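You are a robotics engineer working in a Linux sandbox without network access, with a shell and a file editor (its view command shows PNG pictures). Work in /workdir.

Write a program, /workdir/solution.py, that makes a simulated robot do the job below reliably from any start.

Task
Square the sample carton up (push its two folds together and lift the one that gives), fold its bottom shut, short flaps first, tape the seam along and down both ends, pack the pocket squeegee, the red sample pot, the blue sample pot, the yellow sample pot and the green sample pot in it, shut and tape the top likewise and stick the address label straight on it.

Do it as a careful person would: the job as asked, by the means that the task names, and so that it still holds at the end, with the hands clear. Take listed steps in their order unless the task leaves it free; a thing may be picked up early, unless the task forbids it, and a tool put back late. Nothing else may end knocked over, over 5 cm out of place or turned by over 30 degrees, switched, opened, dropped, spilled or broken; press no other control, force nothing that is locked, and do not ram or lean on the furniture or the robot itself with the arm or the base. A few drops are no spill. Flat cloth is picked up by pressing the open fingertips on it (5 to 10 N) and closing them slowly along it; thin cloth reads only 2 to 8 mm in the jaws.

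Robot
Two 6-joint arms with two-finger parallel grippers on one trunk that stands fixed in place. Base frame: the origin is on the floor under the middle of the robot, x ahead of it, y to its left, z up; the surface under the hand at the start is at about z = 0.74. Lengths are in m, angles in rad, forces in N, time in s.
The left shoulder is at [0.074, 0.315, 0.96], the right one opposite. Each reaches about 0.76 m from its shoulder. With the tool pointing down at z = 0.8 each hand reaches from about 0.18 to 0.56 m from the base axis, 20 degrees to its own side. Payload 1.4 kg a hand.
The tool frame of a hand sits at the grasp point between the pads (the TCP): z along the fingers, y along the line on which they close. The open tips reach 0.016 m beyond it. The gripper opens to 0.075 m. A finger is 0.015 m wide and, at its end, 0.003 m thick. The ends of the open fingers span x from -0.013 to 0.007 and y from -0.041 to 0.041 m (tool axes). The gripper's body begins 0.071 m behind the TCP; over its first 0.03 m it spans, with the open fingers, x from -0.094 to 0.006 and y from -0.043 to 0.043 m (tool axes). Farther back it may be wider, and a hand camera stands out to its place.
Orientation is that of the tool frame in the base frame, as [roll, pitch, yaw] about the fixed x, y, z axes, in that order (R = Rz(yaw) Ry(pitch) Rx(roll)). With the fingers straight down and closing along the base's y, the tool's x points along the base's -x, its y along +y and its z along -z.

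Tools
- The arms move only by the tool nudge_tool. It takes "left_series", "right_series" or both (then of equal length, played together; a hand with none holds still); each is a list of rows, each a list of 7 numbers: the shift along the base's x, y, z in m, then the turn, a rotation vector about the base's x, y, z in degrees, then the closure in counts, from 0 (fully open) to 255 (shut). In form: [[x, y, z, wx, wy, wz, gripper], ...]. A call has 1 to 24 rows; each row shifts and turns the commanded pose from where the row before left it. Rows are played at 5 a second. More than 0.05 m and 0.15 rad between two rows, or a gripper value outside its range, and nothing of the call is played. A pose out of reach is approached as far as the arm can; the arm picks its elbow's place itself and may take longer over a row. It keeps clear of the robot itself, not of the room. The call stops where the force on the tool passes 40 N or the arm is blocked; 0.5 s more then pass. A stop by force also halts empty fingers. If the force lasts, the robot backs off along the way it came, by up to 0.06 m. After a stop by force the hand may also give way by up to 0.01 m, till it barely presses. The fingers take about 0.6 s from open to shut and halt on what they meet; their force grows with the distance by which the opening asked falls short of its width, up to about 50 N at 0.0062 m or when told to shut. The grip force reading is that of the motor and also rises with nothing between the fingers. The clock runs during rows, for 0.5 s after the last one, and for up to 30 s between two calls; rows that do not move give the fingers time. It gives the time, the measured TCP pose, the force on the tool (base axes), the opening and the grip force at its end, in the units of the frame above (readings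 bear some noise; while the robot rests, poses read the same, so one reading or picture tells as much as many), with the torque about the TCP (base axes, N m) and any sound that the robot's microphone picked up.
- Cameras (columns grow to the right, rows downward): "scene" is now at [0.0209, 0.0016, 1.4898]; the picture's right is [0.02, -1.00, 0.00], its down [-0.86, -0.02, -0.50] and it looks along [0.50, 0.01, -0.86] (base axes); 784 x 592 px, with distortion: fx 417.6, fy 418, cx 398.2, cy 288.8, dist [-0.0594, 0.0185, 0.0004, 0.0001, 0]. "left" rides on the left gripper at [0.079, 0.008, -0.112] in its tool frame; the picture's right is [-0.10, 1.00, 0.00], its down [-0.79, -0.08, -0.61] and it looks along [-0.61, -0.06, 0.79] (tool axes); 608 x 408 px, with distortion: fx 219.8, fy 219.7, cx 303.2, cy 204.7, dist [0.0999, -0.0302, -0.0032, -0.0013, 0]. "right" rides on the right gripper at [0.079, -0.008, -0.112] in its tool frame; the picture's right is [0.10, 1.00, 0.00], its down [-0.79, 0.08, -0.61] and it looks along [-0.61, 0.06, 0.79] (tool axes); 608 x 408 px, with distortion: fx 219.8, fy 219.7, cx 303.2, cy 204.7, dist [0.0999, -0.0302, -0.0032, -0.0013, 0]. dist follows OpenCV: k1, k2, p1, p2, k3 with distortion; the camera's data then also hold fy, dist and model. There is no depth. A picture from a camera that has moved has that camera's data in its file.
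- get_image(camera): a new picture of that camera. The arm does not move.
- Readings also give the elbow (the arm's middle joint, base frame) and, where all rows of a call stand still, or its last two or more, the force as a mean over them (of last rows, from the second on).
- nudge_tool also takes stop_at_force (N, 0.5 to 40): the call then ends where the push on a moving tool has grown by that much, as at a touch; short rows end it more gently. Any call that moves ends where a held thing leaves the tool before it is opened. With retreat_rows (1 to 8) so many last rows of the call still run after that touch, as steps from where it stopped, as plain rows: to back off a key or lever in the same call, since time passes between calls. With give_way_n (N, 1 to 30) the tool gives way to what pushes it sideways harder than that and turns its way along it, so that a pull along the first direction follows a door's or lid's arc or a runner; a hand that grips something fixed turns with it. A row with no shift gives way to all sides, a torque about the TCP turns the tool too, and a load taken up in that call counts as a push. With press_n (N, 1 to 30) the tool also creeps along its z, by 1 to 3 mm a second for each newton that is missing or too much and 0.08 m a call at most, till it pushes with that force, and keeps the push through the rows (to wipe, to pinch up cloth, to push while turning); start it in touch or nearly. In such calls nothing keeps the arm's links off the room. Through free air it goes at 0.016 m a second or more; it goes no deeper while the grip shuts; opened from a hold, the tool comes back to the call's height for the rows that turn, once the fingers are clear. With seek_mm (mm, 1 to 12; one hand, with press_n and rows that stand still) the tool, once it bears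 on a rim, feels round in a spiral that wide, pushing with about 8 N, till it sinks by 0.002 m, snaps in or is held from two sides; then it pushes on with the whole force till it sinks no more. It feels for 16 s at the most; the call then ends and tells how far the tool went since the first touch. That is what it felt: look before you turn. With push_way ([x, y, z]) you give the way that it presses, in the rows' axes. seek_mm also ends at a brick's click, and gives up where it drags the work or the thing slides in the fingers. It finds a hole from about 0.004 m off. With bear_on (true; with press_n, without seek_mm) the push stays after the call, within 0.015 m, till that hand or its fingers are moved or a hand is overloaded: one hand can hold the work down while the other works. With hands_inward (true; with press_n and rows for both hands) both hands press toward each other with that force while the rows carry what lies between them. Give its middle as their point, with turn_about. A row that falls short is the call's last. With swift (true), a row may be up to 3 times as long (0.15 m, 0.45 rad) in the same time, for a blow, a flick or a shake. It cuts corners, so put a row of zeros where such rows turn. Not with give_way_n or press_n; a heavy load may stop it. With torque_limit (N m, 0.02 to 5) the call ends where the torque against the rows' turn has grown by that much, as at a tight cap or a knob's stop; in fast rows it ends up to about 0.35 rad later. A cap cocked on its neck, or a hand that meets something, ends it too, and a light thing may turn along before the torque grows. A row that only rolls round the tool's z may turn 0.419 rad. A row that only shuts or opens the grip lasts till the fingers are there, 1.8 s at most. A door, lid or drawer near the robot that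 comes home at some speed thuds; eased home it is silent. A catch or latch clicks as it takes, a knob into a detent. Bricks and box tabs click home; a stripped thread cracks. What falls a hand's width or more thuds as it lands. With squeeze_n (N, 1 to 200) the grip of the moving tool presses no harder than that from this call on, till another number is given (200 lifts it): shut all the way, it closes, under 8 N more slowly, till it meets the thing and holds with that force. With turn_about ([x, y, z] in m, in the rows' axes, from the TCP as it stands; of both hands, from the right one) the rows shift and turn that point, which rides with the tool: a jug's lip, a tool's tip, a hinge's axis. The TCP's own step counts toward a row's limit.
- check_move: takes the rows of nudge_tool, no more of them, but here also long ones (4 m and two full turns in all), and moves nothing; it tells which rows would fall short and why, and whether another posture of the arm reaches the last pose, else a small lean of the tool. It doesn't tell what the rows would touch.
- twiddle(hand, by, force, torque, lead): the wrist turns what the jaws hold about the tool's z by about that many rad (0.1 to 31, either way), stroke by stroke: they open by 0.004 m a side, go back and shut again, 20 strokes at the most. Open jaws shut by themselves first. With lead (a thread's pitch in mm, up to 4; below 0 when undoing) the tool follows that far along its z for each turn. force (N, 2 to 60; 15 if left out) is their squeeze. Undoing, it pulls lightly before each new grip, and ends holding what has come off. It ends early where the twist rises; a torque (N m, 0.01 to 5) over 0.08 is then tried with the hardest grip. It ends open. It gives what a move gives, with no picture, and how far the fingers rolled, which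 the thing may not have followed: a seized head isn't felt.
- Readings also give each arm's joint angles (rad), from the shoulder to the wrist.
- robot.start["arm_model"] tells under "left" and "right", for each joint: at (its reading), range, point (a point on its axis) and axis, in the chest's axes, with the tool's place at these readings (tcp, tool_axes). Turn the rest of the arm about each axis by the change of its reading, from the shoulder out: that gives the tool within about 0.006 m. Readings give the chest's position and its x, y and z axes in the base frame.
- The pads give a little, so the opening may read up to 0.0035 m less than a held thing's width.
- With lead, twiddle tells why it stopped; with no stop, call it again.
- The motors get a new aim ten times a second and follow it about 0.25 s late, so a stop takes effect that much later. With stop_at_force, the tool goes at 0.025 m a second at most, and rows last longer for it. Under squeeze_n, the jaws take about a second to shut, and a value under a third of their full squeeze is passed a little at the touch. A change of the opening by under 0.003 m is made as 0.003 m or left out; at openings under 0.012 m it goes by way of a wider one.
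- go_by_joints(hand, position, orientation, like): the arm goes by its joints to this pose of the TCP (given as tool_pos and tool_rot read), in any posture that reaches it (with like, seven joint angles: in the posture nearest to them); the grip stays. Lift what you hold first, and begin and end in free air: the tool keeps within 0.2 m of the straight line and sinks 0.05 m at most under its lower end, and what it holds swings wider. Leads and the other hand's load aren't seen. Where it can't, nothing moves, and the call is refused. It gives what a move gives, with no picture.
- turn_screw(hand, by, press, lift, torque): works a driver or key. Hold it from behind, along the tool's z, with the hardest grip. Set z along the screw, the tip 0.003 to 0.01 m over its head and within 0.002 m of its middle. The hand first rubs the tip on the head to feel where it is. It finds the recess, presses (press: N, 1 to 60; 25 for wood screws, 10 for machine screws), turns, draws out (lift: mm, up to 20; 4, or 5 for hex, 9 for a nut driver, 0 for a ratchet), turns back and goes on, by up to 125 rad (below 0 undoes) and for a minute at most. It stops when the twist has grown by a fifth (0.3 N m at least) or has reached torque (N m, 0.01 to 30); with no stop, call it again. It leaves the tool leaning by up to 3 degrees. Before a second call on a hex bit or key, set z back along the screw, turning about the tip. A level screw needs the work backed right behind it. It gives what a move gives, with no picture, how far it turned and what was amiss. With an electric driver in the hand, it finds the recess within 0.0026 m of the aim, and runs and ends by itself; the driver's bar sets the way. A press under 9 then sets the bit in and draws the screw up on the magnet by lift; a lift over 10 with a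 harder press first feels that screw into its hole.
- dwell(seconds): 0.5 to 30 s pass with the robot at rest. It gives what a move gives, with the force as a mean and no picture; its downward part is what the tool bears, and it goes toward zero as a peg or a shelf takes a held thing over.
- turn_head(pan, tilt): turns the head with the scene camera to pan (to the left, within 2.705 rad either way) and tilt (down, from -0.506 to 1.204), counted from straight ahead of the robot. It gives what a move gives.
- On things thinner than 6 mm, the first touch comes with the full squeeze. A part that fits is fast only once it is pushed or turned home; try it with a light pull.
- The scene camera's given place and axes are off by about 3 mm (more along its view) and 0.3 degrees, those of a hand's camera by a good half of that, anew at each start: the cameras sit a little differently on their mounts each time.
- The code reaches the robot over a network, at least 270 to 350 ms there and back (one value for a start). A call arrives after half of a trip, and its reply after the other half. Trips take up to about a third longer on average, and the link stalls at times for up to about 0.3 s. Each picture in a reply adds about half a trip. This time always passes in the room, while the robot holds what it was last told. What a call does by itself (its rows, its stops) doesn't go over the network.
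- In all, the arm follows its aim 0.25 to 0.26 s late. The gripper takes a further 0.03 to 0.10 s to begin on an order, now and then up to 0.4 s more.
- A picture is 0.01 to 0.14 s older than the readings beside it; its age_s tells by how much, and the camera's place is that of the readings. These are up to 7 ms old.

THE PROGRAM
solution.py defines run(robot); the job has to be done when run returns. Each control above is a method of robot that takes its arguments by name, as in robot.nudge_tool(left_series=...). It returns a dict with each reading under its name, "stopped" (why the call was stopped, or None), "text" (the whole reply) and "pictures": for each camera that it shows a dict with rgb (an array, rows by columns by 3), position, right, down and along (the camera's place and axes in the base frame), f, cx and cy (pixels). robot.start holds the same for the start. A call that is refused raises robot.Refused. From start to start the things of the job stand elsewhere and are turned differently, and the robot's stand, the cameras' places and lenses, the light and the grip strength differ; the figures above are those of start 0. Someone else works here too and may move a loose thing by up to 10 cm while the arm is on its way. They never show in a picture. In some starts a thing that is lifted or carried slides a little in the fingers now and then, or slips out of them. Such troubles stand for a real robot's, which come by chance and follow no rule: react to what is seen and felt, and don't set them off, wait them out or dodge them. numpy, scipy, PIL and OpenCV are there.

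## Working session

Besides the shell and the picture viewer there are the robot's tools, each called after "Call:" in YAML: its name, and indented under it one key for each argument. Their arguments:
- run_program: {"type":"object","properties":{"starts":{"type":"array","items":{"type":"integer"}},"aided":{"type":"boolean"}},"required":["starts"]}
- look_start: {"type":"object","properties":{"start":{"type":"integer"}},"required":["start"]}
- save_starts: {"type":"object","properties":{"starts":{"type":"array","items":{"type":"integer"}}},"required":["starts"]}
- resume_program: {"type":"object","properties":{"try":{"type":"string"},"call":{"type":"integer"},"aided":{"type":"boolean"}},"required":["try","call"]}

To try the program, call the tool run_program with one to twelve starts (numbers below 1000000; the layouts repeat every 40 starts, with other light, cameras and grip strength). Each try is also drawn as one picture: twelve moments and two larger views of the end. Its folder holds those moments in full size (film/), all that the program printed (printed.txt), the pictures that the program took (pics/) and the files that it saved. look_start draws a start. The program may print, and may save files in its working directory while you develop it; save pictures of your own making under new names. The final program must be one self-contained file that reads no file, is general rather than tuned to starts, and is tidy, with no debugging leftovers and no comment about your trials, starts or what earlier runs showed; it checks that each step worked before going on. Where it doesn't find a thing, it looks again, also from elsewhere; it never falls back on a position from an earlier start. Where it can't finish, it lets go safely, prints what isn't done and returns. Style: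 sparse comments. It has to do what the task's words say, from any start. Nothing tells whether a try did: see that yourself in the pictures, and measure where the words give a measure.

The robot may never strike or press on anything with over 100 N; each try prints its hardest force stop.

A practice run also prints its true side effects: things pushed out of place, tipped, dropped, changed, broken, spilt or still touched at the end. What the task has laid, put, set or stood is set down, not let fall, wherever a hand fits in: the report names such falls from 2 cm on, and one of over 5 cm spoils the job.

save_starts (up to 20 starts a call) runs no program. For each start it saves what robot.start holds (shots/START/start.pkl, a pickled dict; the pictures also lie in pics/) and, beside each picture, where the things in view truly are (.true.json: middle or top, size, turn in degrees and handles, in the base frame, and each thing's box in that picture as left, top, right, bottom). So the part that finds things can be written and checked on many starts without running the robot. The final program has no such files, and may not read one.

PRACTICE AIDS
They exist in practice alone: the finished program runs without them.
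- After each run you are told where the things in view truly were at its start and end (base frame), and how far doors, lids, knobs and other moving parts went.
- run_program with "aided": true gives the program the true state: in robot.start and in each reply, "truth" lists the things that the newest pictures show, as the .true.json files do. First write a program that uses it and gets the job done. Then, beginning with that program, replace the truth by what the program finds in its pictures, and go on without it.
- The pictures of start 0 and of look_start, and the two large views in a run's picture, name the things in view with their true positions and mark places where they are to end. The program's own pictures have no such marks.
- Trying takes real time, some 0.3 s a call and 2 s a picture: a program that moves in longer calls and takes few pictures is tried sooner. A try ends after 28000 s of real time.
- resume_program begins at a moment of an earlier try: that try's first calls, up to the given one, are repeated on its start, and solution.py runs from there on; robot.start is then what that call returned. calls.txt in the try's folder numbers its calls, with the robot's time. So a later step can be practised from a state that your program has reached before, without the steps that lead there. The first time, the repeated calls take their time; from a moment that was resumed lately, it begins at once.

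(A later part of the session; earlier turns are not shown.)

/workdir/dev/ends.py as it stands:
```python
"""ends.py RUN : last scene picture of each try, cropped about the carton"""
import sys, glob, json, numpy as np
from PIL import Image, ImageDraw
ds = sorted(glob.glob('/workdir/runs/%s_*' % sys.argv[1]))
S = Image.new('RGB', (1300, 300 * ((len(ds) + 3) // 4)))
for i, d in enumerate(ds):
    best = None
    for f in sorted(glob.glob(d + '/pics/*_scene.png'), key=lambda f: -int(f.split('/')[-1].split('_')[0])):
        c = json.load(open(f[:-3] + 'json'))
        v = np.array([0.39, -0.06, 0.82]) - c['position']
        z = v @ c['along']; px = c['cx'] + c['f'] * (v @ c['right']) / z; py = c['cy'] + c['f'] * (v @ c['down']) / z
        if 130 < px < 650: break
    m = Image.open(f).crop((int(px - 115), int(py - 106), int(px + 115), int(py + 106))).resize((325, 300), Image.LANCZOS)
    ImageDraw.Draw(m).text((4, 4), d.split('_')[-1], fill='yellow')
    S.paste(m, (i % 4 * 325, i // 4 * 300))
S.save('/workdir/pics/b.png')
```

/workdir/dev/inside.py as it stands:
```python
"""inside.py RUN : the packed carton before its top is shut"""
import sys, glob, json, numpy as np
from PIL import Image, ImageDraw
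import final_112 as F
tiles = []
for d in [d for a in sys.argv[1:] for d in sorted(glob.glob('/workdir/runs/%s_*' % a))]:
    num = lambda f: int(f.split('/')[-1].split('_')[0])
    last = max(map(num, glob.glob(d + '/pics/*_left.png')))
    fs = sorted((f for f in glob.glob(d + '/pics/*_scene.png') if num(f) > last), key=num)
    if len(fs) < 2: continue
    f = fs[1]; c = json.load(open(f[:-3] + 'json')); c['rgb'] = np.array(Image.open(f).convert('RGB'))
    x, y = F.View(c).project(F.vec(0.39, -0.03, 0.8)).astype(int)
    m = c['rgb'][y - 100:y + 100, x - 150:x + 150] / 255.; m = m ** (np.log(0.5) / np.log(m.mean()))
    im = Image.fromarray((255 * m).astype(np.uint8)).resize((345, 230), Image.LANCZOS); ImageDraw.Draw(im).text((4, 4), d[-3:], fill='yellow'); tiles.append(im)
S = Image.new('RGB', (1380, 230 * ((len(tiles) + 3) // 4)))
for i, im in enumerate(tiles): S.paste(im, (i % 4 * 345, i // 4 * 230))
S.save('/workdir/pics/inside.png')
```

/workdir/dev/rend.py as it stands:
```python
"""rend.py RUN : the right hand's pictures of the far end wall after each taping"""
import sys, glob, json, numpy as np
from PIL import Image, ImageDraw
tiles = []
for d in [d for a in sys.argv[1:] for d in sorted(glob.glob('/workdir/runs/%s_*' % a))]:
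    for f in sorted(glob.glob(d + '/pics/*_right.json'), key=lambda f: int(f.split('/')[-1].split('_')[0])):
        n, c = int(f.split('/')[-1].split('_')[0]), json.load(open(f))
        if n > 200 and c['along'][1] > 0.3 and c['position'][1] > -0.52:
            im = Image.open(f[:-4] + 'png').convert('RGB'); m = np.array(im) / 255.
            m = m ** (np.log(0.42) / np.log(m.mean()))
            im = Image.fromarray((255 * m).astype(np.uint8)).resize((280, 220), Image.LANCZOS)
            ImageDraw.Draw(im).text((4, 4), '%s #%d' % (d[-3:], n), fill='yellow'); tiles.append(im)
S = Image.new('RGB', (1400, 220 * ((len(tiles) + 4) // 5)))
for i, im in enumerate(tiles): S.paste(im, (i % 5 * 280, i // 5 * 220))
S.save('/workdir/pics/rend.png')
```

Call:
run_program:
  starts: [192,153,176,191,154,155,156,158,159,160]

```text
start 192: the program ran to its end; ended at 1902 s after 850 calls; force stops 0; side effects: none; picture: runs/114_start192/film.png
truly, at the start (base frame, m): sample carton middle [0.33, 0.001, 0.742], turned -100.0 degrees; pocket squeegee middle [0.433, 0.28, 0.755], turned -16.0 degrees; sample carton inside top [0.286, 0.01, 0.818], turned -100.0 degrees; red sample pot middle [0.419, 0.369, 0.765], turned -31.0 degrees; blue sample pot middle [0.5, 0.341, 0.765], turned -22.0 degrees; yellow sample pot middle [0.447, 0.449, 0.765], turned -13.0 degrees; green sample pot middle [0.528, 0.421, 0.765], turned -4.0 degrees; address label middle [0.484, -0.35, 0.815], turned -90.0 degrees; red tape gun middle [0.364, -0.493, 0.769], turned 8.0 degrees; label feeder middle [0.51, -0.35, 0.777], turned -90.0 degrees; sample carton right top flap middle [0.38, -0.191, 0.744], turned to -0.0 degrees (shut 90.0, open 0.0); sample carton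 right wall middle [0.297, -0.176, 0.744], turned to 2.0 degrees (shut 90.0, open 0.0); sample carton back top flap middle [0.39, -0.162, 0.751], turned to 0.0 degrees (shut 90.0, open 0.0); sample carton back wall middle [0.302, -0.146, 0.751], turned to 178.0 degrees (shut 90.0, open 0.0); sample carton right bottom flap middle [0.213, -0.16, 0.744], turned to -0.0 degrees (shut 90.0, open 0.0); sample carton back bottom flap middle [0.215, -0.13, 0.751], turned to 0.0 degrees (shut 90.0, open 0.0)
truly, at the end (base frame, m): green sample pot middle [0.337, -0.166, 0.768], turned -114.0 degrees; address label middle [0.34, -0.091, 0.845], turned -1.0 degrees; red tape gun middle [0.369, -0.497, 0.769], turned 15.0 degrees; goods tray middle [0.459, 0.355, 0.746], turned -19.0 degrees; label feeder middle [0.51, -0.35, 0.777], turned -90.0 degrees; sample carton right wall middle [0.362, -0.2, 0.792], turned to 89.2 degrees (shut 90.0, open 0.0); sample carton right top flap middle [0.363, -0.161, 0.839], turned to 89.9 degrees (shut 90.0, open 0.0)
truly, parts that move: sample carton right top flap turns from 90 (shut) to 0 (open) degrees: -0 at the start, -49.5 to 130 on the way, 89.9 at the end; sample carton right wall turns from 90 (shut) to 0 (open) degrees: 2 at the start, 2 to 135 on the way, 89.2 at the end; sample carton back top flap turns from 90 (shut) to 0 (open) degrees: 0 at the start, -21.8 to 90.4 on the way, 90.2 at the end; sample carton back wall turns from 90 (shut) to 0 (open) degrees: 178 at the start, 45 to 178 on the way, 90.8 at the end; sample carton right bottom flap turns from 90 (shut) to 0 (open) degrees: -0 at the start, -0 to 150.8 on the way, 89.7 at the end; sample carton back bottom flap turns from 90 (shut) to 0 (open) degrees: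 0 at the start, -0.6 to 90.4 on the way, 90 at the end; sample carton left wall turns from 90 (shut) to 0 (open) degrees: 2 at the start, 2 to 135 on the way, 89.2 at the end; sample carton left bottom flap turns from 90 (shut) to 0 (open) degrees: 0 at the start, 0 to 150.5 on the way, 89.7 at the end

start 153: the program ran to its end; ended at 1998 s after 917 calls; force stops 1, the hardest at 40 N; side effects: none; picture: runs/114_start153/film.png
truly, at the start (base frame, m): sample carton middle [0.341, 0.064, 0.742], turned -62.0 degrees; pocket squeegee middle [0.373, 0.374, 0.755], turned -53.0 degrees; sample carton inside top [0.301, 0.043, 0.818], turned -62.0 degrees; red sample pot middle [0.414, 0.454, 0.765], turned -68.0 degrees; blue sample pot middle [0.463, 0.383, 0.765], turned -59.0 degrees; yellow sample pot middle [0.485, 0.501, 0.765], turned -50.0 degrees; green sample pot middle [0.533, 0.43, 0.765], turned -41.0 degrees; address label middle [0.452, -0.273, 0.815], turned -87.0 degrees; red tape gun middle [0.366, -0.465, 0.769], turned -8.0 degrees; label feeder middle [0.478, -0.272, 0.777], turned -87.0 degrees; sample carton right bottom flap middle [0.349, -0.135, 0.744], turned to -0.0 degrees (shut 90.0, open 0.0); sample carton back bottom flap middle [0.331, -0.11, 0.751], turned to 0.0 degrees (shut 90.0, open 0.0); sample carton right wall middle [0.424, -0.096, 0.744], turned to 2.0 degrees (shut 90.0, open 0.0); sample carton back wall middle [0.41, -0.069, 0.751], turned to 178.0 degrees (shut 90.0, open 0.0); goods tray middle [0.438, 0.418, 0.746], turned -56.0 degrees; sample carton back top flap middle [0.489, -0.028, 0.751], turned to 0.0 degrees (shut 90.0, open 0.0)
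truly, at the end (base frame, m): green sample pot middle [0.34, -0.11, 0.768], turned -150.0 degrees; address label middle [0.339, -0.037, 0.845], turned -2.0 degrees; red tape gun middle [0.372, -0.465, 0.769], turned -7.0 degrees; goods tray middle [0.438, 0.418, 0.746], turned -56.0 degrees; label feeder middle [0.478, -0.272, 0.777], turned -87.0 degrees; sample carton right wall middle [0.36, -0.147, 0.792], turned to 89.1 degrees (shut 90.0, open 0.0); sample carton right top flap middle [0.361, -0.109, 0.839], turned to 90.0 degrees (shut 90.0, open 0.0)
truly, parts that move: sample carton right bottom flap turns from 90 (shut) to 0 (open) degrees: -0 at the start, -0 to 150.5 on the way, 89.7 at the end; sample carton back bottom flap turns from 90 (shut) to 0 (open) degrees: 0 at the start, 0 to 90.4 on the way, 90 at the end; sample carton right wall turns from 90 (shut) to 0 (open) degrees: 2 at the start, 2 to 135 on the way, 89.1 at the end; sample carton back wall turns from 90 (shut) to 0 (open) degrees: 178 at the start, 45 to 178 on the way, 90.9 at the end; sample carton back top flap turns from 90 (shut) to 0 (open) degrees: 0 at the start, -22.5 to 90.4 on the way, 90.3 at the end; sample carton left wall turns from 90 (shut) to 0 (open) degrees: 2 at the start, 2 to 135 on the way, 89.1 at the end; sample carton front bottom flap turns from 90 (shut) to 0 (open) degrees: 0 at the start, 0 to 90.4 on the way, 90 at the end; sample carton left bottom flap turns from 90 (shut) to 0 (open) degrees: 0 at the start, 0 to 150.5 on the way, 89.7 at the end

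start 176: the program ran to its end; ended at 2143 s after 971 calls; force stops 1, the hardest at 40 N; side effects: none; picture: runs/114_start176/film.png
truly, at the start (base frame, m): sample carton middle [0.407, -0.031, 0.742], turned -85.0 degrees; pocket squeegee middle [0.456, 0.258, 0.755], turned 105.0 degrees; sample carton inside top [0.363, -0.034, 0.818], turned -85.0 degrees; red sample pot middle [0.387, 0.2, 0.765], turned 90.0 degrees; blue sample pot middle [0.37, 0.284, 0.765], turned 99.0 degrees; yellow sample pot middle [0.304, 0.183, 0.765], turned 108.0 degrees; green sample pot middle [0.287, 0.267, 0.765], turned 117.0 degrees; address label middle [0.483, -0.394, 0.815], turned -91.0 degrees; sample carton back bottom flap middle [0.331, -0.187, 0.751], turned to 0.0 degrees (shut 90.0, open 0.0); goods tray middle [0.379, 0.242, 0.746], turned 102.0 degrees; sample carton front bottom flap middle [0.319, -0.038, 0.742], turned to 0.0 degrees (shut 90.0, open 0.0); sample carton left bottom flap middle [0.32, -0.007, 0.748], turned to 0.0 degrees (shut 90.0, open 0.0); sample carton back wall middle [0.419, -0.18, 0.751], turned to 178.0 degrees (shut 90.0, open 0.0); sample carton left wall middle [0.405, -0.001, 0.748], turned to 2.0 degrees (shut 90.0, open 0.0); sample carton back top flap middle [0.508, -0.173, 0.751], turned to 0.0 degrees (shut 90.0, open 0.0); sample carton front top flap middle [0.496, -0.024, 0.742], turned to 0.0 degrees (shut 90.0, open 0.0)
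truly, at the end (base frame, m): sample carton middle [0.491, -0.058, 0.792], turned -92.0 degrees; green sample pot middle [0.386, -0.125, 0.768], turned 86.0 degrees; address label middle [0.385, -0.055, 0.845], turned -2.0 degrees; red tape gun middle [0.41, -0.558, 0.769], turned 14.0 degrees; label feeder middle [0.51, -0.394, 0.777], turned -91.0 degrees; goods tray middle [0.379, 0.242, 0.746], turned 102.0 degrees; sample carton right top flap middle [0.411, -0.125, 0.839], turned to 89.9 degrees (shut 90.0, open 0.0)
truly, parts that move: sample carton back bottom flap turns from 90 (shut) to 0 (open) degrees: 0 at the start, 0 to 90.4 on the way, 90 at the end; sample carton front bottom flap turns from 90 (shut) to 0 (open) degrees: 0 at the start, 0 to 90.4 on the way, 90 at the end; sample carton left bottom flap turns from 90 (shut) to 0 (open) degrees: 0 at the start, 0 to 149.9 on the way, 89.7 at the end; sample carton back wall turns from 90 (shut) to 0 (open) degrees: 178 at the start, 45 to 178 on the way, 91.1 at the end; sample carton left wall turns from 90 (shut) to 0 (open) degrees: 2 at the start, 2 to 135 on the way, 88.9 at the end; sample carton back top flap turns from 90 (shut) to 0 (open) degrees: 0 at the start, -22.9 to 90.4 on the way, 90.2 at the end; sample carton front top flap turns from 90 (shut) to 0 (open) degrees: 0 at the start, -13.3 to 90.4 on the way, 90.2 at the end; sample carton left top flap turns from 90 (shut) to 0 (open) degrees: 0 at the start, -48 to 151 on the way, 91.7 at the end

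start 191: the program ran to its end; ended at 2035 s after 961 calls; force stops 0; side effects: none; picture: runs/114_start191/film.png
truly, at the start (base frame, m): sample carton middle [0.373, -0.004, 0.742], turned -89.0 degrees; pocket squeegee middle [0.472, 0.248, 0.755], turned 33.0 degrees; sample carton inside top [0.328, -0.005, 0.818], turned -89.0 degrees; red sample pot middle [0.395, 0.294, 0.765], turned 18.0 degrees; blue sample pot middle [0.469, 0.338, 0.765], turned 27.0 degrees; yellow sample pot middle [0.351, 0.368, 0.765], turned 36.0 degrees; green sample pot middle [0.426, 0.411, 0.765], turned 45.0 degrees; address label middle [0.486, -0.337, 0.815], turned -97.0 degrees; sample carton left bottom flap middle [0.287, 0.024, 0.748], turned to 0.0 degrees (shut 90.0, open 0.0); sample carton front bottom flap middle [0.284, -0.006, 0.742], turned to 0.0 degrees (shut 90.0, open 0.0); sample carton left wall middle [0.372, 0.026, 0.748], turned to 2.0 degrees (shut 90.0, open 0.0); sample carton back bottom flap middle [0.287, -0.156, 0.751], turned to 0.0 degrees (shut 90.0, open 0.0); sample carton back wall middle [0.376, -0.154, 0.751], turned to 178.0 degrees (shut 90.0, open 0.0); sample carton left top flap middle [0.457, 0.027, 0.748], turned to 0.0 degrees (shut 90.0, open 0.0); sample carton front top flap middle [0.462, -0.003, 0.742], turned to 0.0 degrees (shut 90.0, open 0.0); sample carton back top flap middle [0.465, -0.152, 0.751], turned to 0.0 degrees (shut 90.0, open 0.0)
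truly, at the end (base frame, m): green sample pot middle [0.383, -0.128, 0.768], turned -65.0 degrees; address label middle [0.383, -0.055, 0.845], turned -3.0 degrees; red tape gun middle [0.404, -0.517, 0.769], turned 17.0 degrees; goods tray middle [0.432, 0.316, 0.746], turned 30.0 degrees; label feeder middle [0.513, -0.34, 0.777], turned -97.0 degrees; sample carton right top flap middle [0.405, -0.127, 0.839], turned to 89.9 degrees (shut 90.0, open 0.0)
truly, parts that move: sample carton left bottom flap turns from 90 (shut) to 0 (open) degrees: 0 at the start, 0 to 150.7 on the way, 89.7 at the end; sample carton front bottom flap turns from 90 (shut) to 0 (open) degrees: 0 at the start, -0.2 to 90.4 on the way, 90 at the end; sample carton left wall turns from 90 (shut) to 0 (open) degrees: 2 at the start, 2 to 135 on the way, 87.5 at the end; sample carton back bottom flap turns from 90 (shut) to 0 (open) degrees: 0 at the start, -0.7 to 90.4 on the way, 90 at the end; sample carton back wall turns from 90 (shut) to 0 (open) degrees: 178 at the start, 45 to 178 on the way, 92.5 at the end; sample carton left top flap turns from 90 (shut) to 0 (open) degrees: 0 at the start, -44.8 to 151.9 on the way, 92.2 at the end; sample carton front top flap turns from 90 (shut) to 0 (open) degrees: 0 at the start, -13.8 to 90.4 on the way, 90.2 at the end; sample carton back top flap turns from 90 (shut) to 0 (open) degrees: 0 at the start, -22 to 90.4 on the way, 90.2 at the end

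start 154: the program ran to its end; ended at 1920 s after 915 calls; force stops 0; side effects: none; picture: runs/114_start154/film.png
truly, at the start (base frame, m): sample carton middle [0.438, -0.063, 0.742], turned -72.0 degrees; pocket squeegee middle [0.452, 0.194, 0.755], turned 22.0 degrees; sample carton inside top [0.396, -0.077, 0.818], turned -72.0 degrees; red sample pot middle [0.386, 0.255, 0.765], turned 7.0 degrees; blue sample pot middle [0.467, 0.283, 0.765], turned 16.0 degrees; yellow sample pot middle [0.358, 0.335, 0.765], turned 25.0 degrees; green sample pot middle [0.439, 0.363, 0.765], turned 34.0 degrees; address label middle [0.588, -0.388, 0.815], turned -81.0 degrees; sample carton right bottom flap middle [0.415, -0.261, 0.744], turned to -0.0 degrees (shut 90.0, open 0.0); sample carton back bottom flap middle [0.401, -0.234, 0.751], turned to 0.0 degrees (shut 90.0, open 0.0); red tape gun middle [0.499, -0.566, 0.769], turned 5.0 degrees; sample carton back wall middle [0.486, -0.205, 0.751], turned to 178.0 degrees (shut 90.0, open 0.0); label feeder middle [0.613, -0.384, 0.777], turned -81.0 degrees; goods tray middle [0.426, 0.269, 0.746], turned 19.0 degrees; sample carton front bottom flap middle [0.354, -0.091, 0.742], turned to 0.0 degrees (shut 90.0, open 0.0); sample carton left bottom flap middle [0.348, -0.062, 0.748], turned to 0.0 degrees (shut 90.0, open 0.0)
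truly, at the end (base frame, m): green sample pot middle [0.385, -0.129, 0.768], turned -75.0 degrees; address label middle [0.387, -0.058, 0.845], turned -2.0 degrees; red tape gun middle [0.503, -0.572, 0.769], turned 20.0 degrees; goods tray middle [0.426, 0.269, 0.746], turned 19.0 degrees; label feeder middle [0.613, -0.384, 0.777], turned -81.0 degrees; sample carton right wall middle [0.409, -0.166, 0.792], turned to 88.0 degrees (shut 90.0, open 0.0); sample carton right top flap middle [0.409, -0.128, 0.839], turned to 89.9 degrees (shut 90.0, open 0.0)
truly, parts that move: sample carton right bottom flap turns from 90 (shut) to 0 (open) degrees: -0 at the start, -0.1 to 149.9 on the way, 89.7 at the end; sample carton back bottom flap turns from 90 (shut) to 0 (open) degrees: 0 at the start, 0 to 90.4 on the way, 90 at the end; sample carton back wall turns from 90 (shut) to 0 (open) degrees: 178 at the start, 45 to 178 on the way, 92 at the end; sample carton front bottom flap turns from 90 (shut) to 0 (open) degrees: 0 at the start, -0.2 to 90.4 on the way, 90 at the end; sample carton left bottom flap turns from 90 (shut) to 0 (open) degrees: 0 at the start, 0 to 150.5 on the way, 89.7 at the end; sample carton left wall turns from 90 (shut) to 0 (open) degrees: 2 at the start, 2 to 135 on the way, 88 at the end; sample carton left top flap turns from 90 (shut) to 0 (open) degrees: 0 at the start, -50.4 to 150.6 on the way, 91.4 at the end; sample carton front top flap turns from 90 (shut) to 0 (open) degrees: 0 at the start, -14.5 to 90.4 on the way, 90.2 at the end

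start 155: the program ran to its end; ended at 2154 s after 983 calls; force stops 0; side effects: none; picture: runs/114_start155/film.png
truly, at the start (base frame, m): sample carton middle [0.479, 0.014, 0.742], turned -89.0 degrees; pocket squeegee middle [0.471, 0.241, 0.755], turned 61.0 degrees; sample carton inside top [0.435, 0.013, 0.818], turned -89.0 degrees; red sample pot middle [0.381, 0.247, 0.765], turned 46.0 degrees; blue sample pot middle [0.427, 0.32, 0.765], turned 55.0 degrees; yellow sample pot middle [0.309, 0.292, 0.765], turned 64.0 degrees; green sample pot middle [0.355, 0.365, 0.765], turned 73.0 degrees; address label middle [0.534, -0.333, 0.815], turned -84.0 degrees; red tape gun middle [0.457, -0.481, 0.769], turned -4.0 degrees; label feeder middle [0.56, -0.33, 0.777], turned -84.0 degrees; sample carton right bottom flap middle [0.397, -0.167, 0.744], turned to -0.0 degrees (shut 90.0, open 0.0); sample carton back bottom flap middle [0.393, -0.137, 0.751], turned to 0.0 degrees (shut 90.0, open 0.0); sample carton back wall middle [0.481, -0.136, 0.751], turned to 178.0 degrees (shut 90.0, open 0.0); goods tray middle [0.404, 0.283, 0.746], turned 58.0 degrees; sample carton back top flap middle [0.57, -0.135, 0.751], turned to 0.0 degrees (shut 90.0, open 0.0)
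truly, at the end (base frame, m): sample carton middle [0.491, -0.057, 0.792], turned -89.0 degrees; green sample pot middle [0.392, -0.133, 0.768], turned -34.0 degrees; address label middle [0.39, -0.063, 0.845], turned 1.0 degrees; red tape gun middle [0.463, -0.481, 0.769], turned -3.0 degrees; goods tray middle [0.404, 0.283, 0.746], turned 58.0 degrees; label feeder middle [0.561, -0.33, 0.777], turned -84.0 degrees; sample carton right wall middle [0.416, -0.167, 0.792], turned to 88.7 degrees (shut 90.0, open 0.0); sample carton right top flap middle [0.415, -0.129, 0.839], turned to 89.9 degrees (shut 90.0, open 0.0)
truly, parts that move: sample carton right bottom flap turns from 90 (shut) to 0 (open) degrees: -0 at the start, -0.1 to 148.9 on the way, 89.7 at the end; sample carton back bottom flap turns from 90 (shut) to 0 (open) degrees: 0 at the start, -1.3 to 90.4 on the way, 90 at the end; sample carton back wall turns from 90 (shut) to 0 (open) degrees: 178 at the start, 45 to 178 on the way, 91.3 at the end; sample carton back top flap turns from 90 (shut) to 0 (open) degrees: 0 at the start, -23 to 90.4 on the way, 90.2 at the end; sample carton front bottom flap turns from 90 (shut) to 0 (open) degrees: 0 at the start, -1.5 to 90.4 on the way, 90 at the end; sample carton left bottom flap turns from 90 (shut) to 0 (open) degrees: 0 at the start, 0 to 149.6 on the way, 89.7 at the end; sample carton left wall turns from 90 (shut) to 0 (open) degrees: 2 at the start, 2 to 135 on the way, 88.7 at the end; sample carton left top flap turns from 90 (shut) to 0 (open) degrees: 0 at the start, -49.5 to 150.8 on the way, 91.5 at the end

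start 156: the program ran to its end; ended at 2034 s after 927 calls; force stops 0; side effects: none; picture: runs/114_start156/film.png
truly, at the start (base frame, m): sample carton middle [0.359, -0.086, 0.742], turned -64.0 degrees; pocket squeegee middle [0.494, 0.16, 0.755], turned 52.0 degrees; sample carton inside top [0.319, -0.105, 0.818], turned -64.0 degrees; red sample pot middle [0.406, 0.18, 0.765], turned 37.0 degrees; blue sample pot middle [0.463, 0.244, 0.765], turned 46.0 degrees; yellow sample pot middle [0.343, 0.236, 0.765], turned 55.0 degrees; green sample pot middle [0.399, 0.3, 0.765], turned 64.0 degrees; address label middle [0.5, -0.434, 0.815], turned -83.0 degrees; sample carton left wall middle [0.346, -0.059, 0.748], turned to 2.0 degrees (shut 90.0, open 0.0); sample carton left bottom flap middle [0.27, -0.096, 0.748], turned to 0.0 degrees (shut 90.0, open 0.0); sample carton front bottom flap middle [0.279, -0.125, 0.742], turned to 0.0 degrees (shut 90.0, open 0.0); sample carton left top flap middle [0.422, -0.021, 0.748], turned to 0.0 degrees (shut 90.0, open 0.0); sample carton front top flap middle [0.439, -0.046, 0.742], turned to 0.0 degrees (shut 90.0, open 0.0); sample carton back wall middle [0.425, -0.22, 0.751], turned to 178.0 degrees (shut 90.0, open 0.0); sample carton back bottom flap middle [0.346, -0.259, 0.751], turned to 0.0 degrees (shut 90.0, open 0.0); sample carton back top flap middle [0.505, -0.181, 0.751], turned to 0.0 degrees (shut 90.0, open 0.0)
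truly, at the end (base frame, m): sample carton middle [0.487, -0.058, 0.792], turned -91.0 degrees; green sample pot middle [0.385, -0.132, 0.768], turned -25.0 degrees; address label middle [0.379, -0.06, 0.845], turned -1.0 degrees; red tape gun middle [0.426, -0.61, 0.769], turned 14.0 degrees; label feeder middle [0.526, -0.43, 0.777], turned -83.0 degrees; sample carton right wall middle [0.409, -0.166, 0.792], turned to 88.4 degrees (shut 90.0, open 0.0); goods tray middle [0.435, 0.212, 0.746], turned 49.0 degrees; sample carton right top flap middle [0.409, -0.128, 0.839], turned to 89.9 degrees (shut 90.0, open 0.0)
truly, parts that move: sample carton left wall turns from 90 (shut) to 0 (open) degrees: 2 at the start, 2 to 135 on the way, 88.4 at the end; sample carton left bottom flap turns from 90 (shut) to 0 (open) degrees: 0 at the start, 0 to 149.6 on the way, 89.7 at the end; sample carton front bottom flap turns from 90 (shut) to 0 (open) degrees: 0 at the start, -1.3 to 90.4 on the way, 90 at the end; sample carton left top flap turns from 90 (shut) to 0 (open) degrees: 0 at the start, -50.4 to 151.5 on the way, 91.9 at the end; sample carton front top flap turns from 90 (shut) to 0 (open) degrees: 0 at the start, -12.4 to 90.4 on the way, 90.2 at the end; sample carton back wall turns from 90 (shut) to 0 (open) degrees: 178 at the start, 45 to 178 on the way, 91.6 at the end; sample carton back bottom flap turns from 90 (shut) to 0 (open) degrees: 0 at the start, -1.5 to 90.4 on the way, 90 at the end; sample carton back top flap turns from 90 (shut) to 0 (open) degrees: 0 at the start, -22.4 to 90.4 on the way, 90.2 at the end

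start 158: the program ran to its end; ended at 2124 s after 1007 calls; force stops 0; side effects: none; picture: runs/114_start158/film.png
truly, at the start (base frame, m): sample carton middle [0.39, 0.06, 0.742], turned -90.0 degrees; pocket squeegee middle [0.498, 0.356, 0.755], turned 85.0 degrees; sample carton inside top [0.345, 0.06, 0.818], turned -90.0 degrees; red sample pot middle [0.414, 0.324, 0.765], turned 70.0 degrees; blue sample pot middle [0.426, 0.41, 0.765], turned 79.0 degrees; yellow sample pot middle [0.33, 0.336, 0.765], turned 88.0 degrees; green sample pot middle [0.342, 0.422, 0.765], turned 97.0 degrees; address label middle [0.534, -0.3, 0.815], turned -90.0 degrees; sample carton back bottom flap middle [0.301, -0.09, 0.751], turned to 0.0 degrees (shut 90.0, open 0.0); sample carton front bottom flap middle [0.301, 0.06, 0.742], turned to 0.0 degrees (shut 90.0, open 0.0); sample carton left bottom flap middle [0.305, 0.09, 0.748], turned to 0.0 degrees (shut 90.0, open 0.0); sample carton back wall middle [0.39, -0.09, 0.751], turned to 178.0 degrees (shut 90.0, open 0.0); sample carton left wall middle [0.39, 0.09, 0.748], turned to 2.0 degrees (shut 90.0, open 0.0); sample carton back top flap middle [0.479, -0.09, 0.751], turned to 0.0 degrees (shut 90.0, open 0.0); sample carton front top flap middle [0.479, 0.06, 0.742], turned to 0.0 degrees (shut 90.0, open 0.0); sample carton left top flap middle [0.475, 0.09, 0.748], turned to 0.0 degrees (shut 90.0, open 0.0)
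truly, at the end (base frame, m): green sample pot middle [0.39, -0.133, 0.768], turned -31.0 degrees; address label middle [0.391, -0.066, 0.845], turned 0.0 degrees; red tape gun middle [0.409, -0.438, 0.769], turned 25.0 degrees; goods tray middle [0.421, 0.367, 0.746], turned 82.0 degrees; label feeder middle [0.561, -0.3, 0.777], turned -90.0 degrees; sample carton right wall middle [0.411, -0.171, 0.792], turned to 89.6 degrees (shut 90.0, open 0.0); sample carton right top flap middle [0.411, -0.133, 0.839], turned to 90.0 degrees (shut 90.0, open 0.0)
truly, parts that move: sample carton back bottom flap turns from 90 (shut) to 0 (open) degrees: 0 at the start, -1.2 to 90.4 on the way, 90 at the end; sample carton front bottom flap turns from 90 (shut) to 0 (open) degrees: 0 at the start, -1.5 to 90.4 on the way, 90 at the end; sample carton left bottom flap turns from 90 (shut) to 0 (open) degrees: 0 at the start, 0 to 149.8 on the way, 89.7 at the end; sample carton back wall turns from 90 (shut) to 0 (open) degrees: 178 at the start, 45 to 178 on the way, 90.4 at the end; sample carton left wall turns from 90 (shut) to 0 (open) degrees: 2 at the start, 2 to 135 on the way, 89.6 at the end; sample carton back top flap turns from 90 (shut) to 0 (open) degrees: 0 at the start, -22.6 to 90.4 on the way, 90.3 at the end; sample carton front top flap turns from 90 (shut) to 0 (open) degrees: 0 at the start, -13.9 to 90.3 on the way, 90.2 at the end; sample carton left top flap turns from 90 (shut) to 0 (open) degrees: 0 at the start, -49.8 to 150.8 on the way, 91.5 at the end

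start 159: the program ran to its end; ended at 1968 s after 911 calls; force stops 0; side effects: none; picture: runs/114_start159/film.png
truly, at the start (base frame, m): sample carton middle [0.466, -0.114, 0.742], turned -61.0 degrees; pocket squeegee middle [0.49, 0.309, 0.755], turned -154.0 degrees; sample carton inside top [0.427, -0.136, 0.818], turned -61.0 degrees; red sample pot middle [0.561, 0.253, 0.765], turned -169.0 degrees; blue sample pot middle [0.481, 0.219, 0.765], turned -160.0 degrees; yellow sample pot middle [0.594, 0.175, 0.765], turned -151.0 degrees; green sample pot middle [0.515, 0.141, 0.765], turned -142.0 degrees; address label middle [0.584, -0.442, 0.815], turned -79.0 degrees; red tape gun middle [0.488, -0.62, 0.769], turned 20.0 degrees; sample carton right bottom flap middle [0.48, -0.313, 0.744], turned to -0.0 degrees (shut 90.0, open 0.0); sample carton back bottom flap middle [0.461, -0.289, 0.751], turned to 0.0 degrees (shut 90.0, open 0.0); label feeder middle [0.61, -0.437, 0.777], turned -79.0 degrees; sample carton back wall middle [0.539, -0.245, 0.751], turned to 178.0 degrees (shut 90.0, open 0.0); goods tray middle [0.521, 0.236, 0.746], turned -157.0 degrees; sample carton front bottom flap middle [0.388, -0.158, 0.742], turned to 0.0 degrees (shut 90.0, open 0.0); sample carton left bottom flap middle [0.377, -0.13, 0.748], turned to 0.0 degrees (shut 90.0, open 0.0)
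truly, at the end (base frame, m): sample carton middle [0.487, -0.063, 0.792], turned -92.0 degrees; green sample pot middle [0.385, -0.133, 0.768], turned 150.0 degrees; address label middle [0.379, -0.067, 0.845], turned -1.0 degrees; red tape gun middle [0.503, -0.619, 0.769], turned 22.0 degrees; label feeder middle [0.61, -0.437, 0.777], turned -79.0 degrees; sample carton right wall middle [0.407, -0.169, 0.792], turned to 88.6 degrees (shut 90.0, open 0.0); sample carton right top flap middle [0.407, -0.131, 0.839], turned to 89.9 degrees (shut 90.0, open 0.0); goods tray middle [0.521, 0.236, 0.746], turned -157.0 degrees
truly, parts that move: sample carton right bottom flap turns from 90 (shut) to 0 (open) degrees: -0 at the start, -0 to 150.5 on the way, 89.7 at the end; sample carton back bottom flap turns from 90 (shut) to 0 (open) degrees: 0 at the start, 0 to 90.4 on the way, 90 at the end; sample carton back wall turns from 90 (shut) to 0 (open) degrees: 178 at the start, 45 to 178 on the way, 91.4 at the end; sample carton front bottom flap turns from 90 (shut) to 0 (open) degrees: 0 at the start, -0.6 to 90.4 on the way, 90 at the end; sample carton left bottom flap turns from 90 (shut) to 0 (open) degrees: 0 at the start, 0 to 149.8 on the way, 89.7 at the end; sample carton left wall turns from 90 (shut) to 0 (open) degrees: 2 at the start, 2 to 135 on the way, 88.6 at the end; sample carton left top flap turns from 90 (shut) to 0 (open) degrees: 0 at the start, -47.6 to 150 on the way, 91 at the end; sample carton front top flap turns from 90 (shut) to 0 (open) degrees: 0 at the start, -14.4 to 90.4 on the way, 90.2 at the end

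start 160: the program ran to its end; ended at 2130 s after 960 calls; force stops 0; side effects: none; picture: runs/114_start160/film.png
truly, at the start (base frame, m): sample carton middle [0.377, -0.039, 0.742], turned -111.0 degrees; pocket squeegee middle [0.518, 0.368, 0.755], turned 152.0 degrees; sample carton inside top [0.336, -0.023, 0.818], turned -111.0 degrees; red sample pot middle [0.514, 0.278, 0.765], turned 137.0 degrees; blue sample pot middle [0.44, 0.322, 0.765], turned 146.0 degrees; yellow sample pot middle [0.471, 0.205, 0.765], turned 155.0 degrees; green sample pot middle [0.397, 0.249, 0.765], turned 164.0 degrees; address label middle [0.484, -0.4, 0.815], turned -90.0 degrees; sample carton front bottom flap middle [0.294, -0.007, 0.742], turned to 0.0 degrees (shut 90.0, open 0.0); sample carton left bottom flap middle [0.309, 0.02, 0.748], turned to 0.0 degrees (shut 90.0, open 0.0); sample carton back bottom flap middle [0.241, -0.147, 0.751], turned to 0.0 degrees (shut 90.0, open 0.0); sample carton left wall middle [0.388, -0.011, 0.748], turned to 2.0 degrees (shut 90.0, open 0.0); sample carton back wall middle [0.324, -0.179, 0.751], turned to 178.0 degrees (shut 90.0, open 0.0); sample carton left top flap middle [0.468, -0.041, 0.748], turned to 0.0 degrees (shut 90.0, open 0.0); sample carton front top flap middle [0.46, -0.07, 0.742], turned to 0.0 degrees (shut 90.0, open 0.0); sample carton back top flap middle [0.407, -0.21, 0.751], turned to 0.0 degrees (shut 90.0, open 0.0)
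truly, at the end (base frame, m): sample carton middle [0.485, -0.062, 0.792], turned -93.0 degrees; green sample pot middle [0.38, -0.131, 0.768], turned 73.0 degrees; address label middle [0.378, -0.055, 0.845], turned -3.0 degrees; red tape gun middle [0.349, -0.543, 0.769], turned 4.0 degrees; label feeder middle [0.51, -0.4, 0.777], turned -90.0 degrees; goods tray middle [0.479, 0.301, 0.746], turned 149.0 degrees; sample carton right wall middle [0.401, -0.167, 0.792], turned to 87.5 degrees (shut 90.0, open 0.0); sample carton right top flap middle [0.402, -0.129, 0.839], turned to 89.9 degrees (shut 90.0, open 0.0)
truly, parts that move: sample carton front bottom flap turns from 90 (shut) to 0 (open) degrees: 0 at the start, -0.8 to 90.4 on the way, 90 at the end; sample carton left bottom flap turns from 90 (shut) to 0 (open) degrees: 0 at the start, 0 to 150.8 on the way, 89.7 at the end; sample carton back bottom flap turns from 90 (shut) to 0 (open) degrees: 0 at the start, 0 to 90.4 on the way, 90 at the end; sample carton left wall turns from 90 (shut) to 0 (open) degrees: 2 at the start, 2 to 135 on the way, 87.5 at the end; sample carton back wall turns from 90 (shut) to 0 (open) degrees: 178 at the start, 45 to 178 on the way, 92.5 at the end; sample carton left top flap turns from 90 (shut) to 0 (open) degrees: 0 at the start, -51.1 to 151.2 on the way, 91.7 at the end; sample carton front top flap turns from 90 (shut) to 0 (open) degrees: 0 at the start, -14.5 to 90.4 on the way, 90.2 at the end; sample carton back top flap turns from 90 (shut) to 0 (open) degrees: 0 at the start, -21.9 to 90.4 on the way, 90.2 at the end
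```

```bash
cd /workdir/dev; for d in ../runs/114_*; do echo "$d: $(cat $d/printed.txt)"; done; grep go_by ../runs/114_*/calls.txt | cut -c1-200; export OMP_NUM_THREADS=1; python3 tab2.py 114; cp ../pics/b.png ../pics/v_tab.png; python3 ends.py 114; cp ../pics/b.png ../pics/v_ends.png; python3 mid2.py 114; cp ../pics/b.png ../pics/v_mid.png; python3 rend.py 114; python3 inside.py 114
```

```text
../runs/114_start153: 
../runs/114_start154: 
../runs/114_start155: 
../runs/114_start156: 
../runs/114_start158: 
../runs/114_start159: 
../runs/114_start160: 
../runs/114_start176: 
../runs/114_start191: 
../runs/114_start192: 
../runs/114_start153/calls.txt:90 180.9 s go_by_joints
../runs/114_start153/calls.txt:92 185.0 s go_by_joints
../runs/114_start158/calls.txt:580 1256.5 s go_by_joints
../runs/114_start158/calls.txt:700 1474.6 s go_by_joints
../runs/114_start158/calls.txt:834 1797.3 s go_by_joints
../runs/114_start158/calls.txt:840 1813.9 s go_by_joints
../runs/114_start159/calls.txt:272 652.6 s go_by_joints
../runs/114_start159/calls.txt:315 731.9 s go_by_joints
../runs/114_start176/calls.txt:127 272.3 s go_by_joints
../runs/114_start176/calls.txt:129 276.8 s go_by_joints
../runs/114_start191/calls.txt:888 1890.5 s go_by_joints
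```

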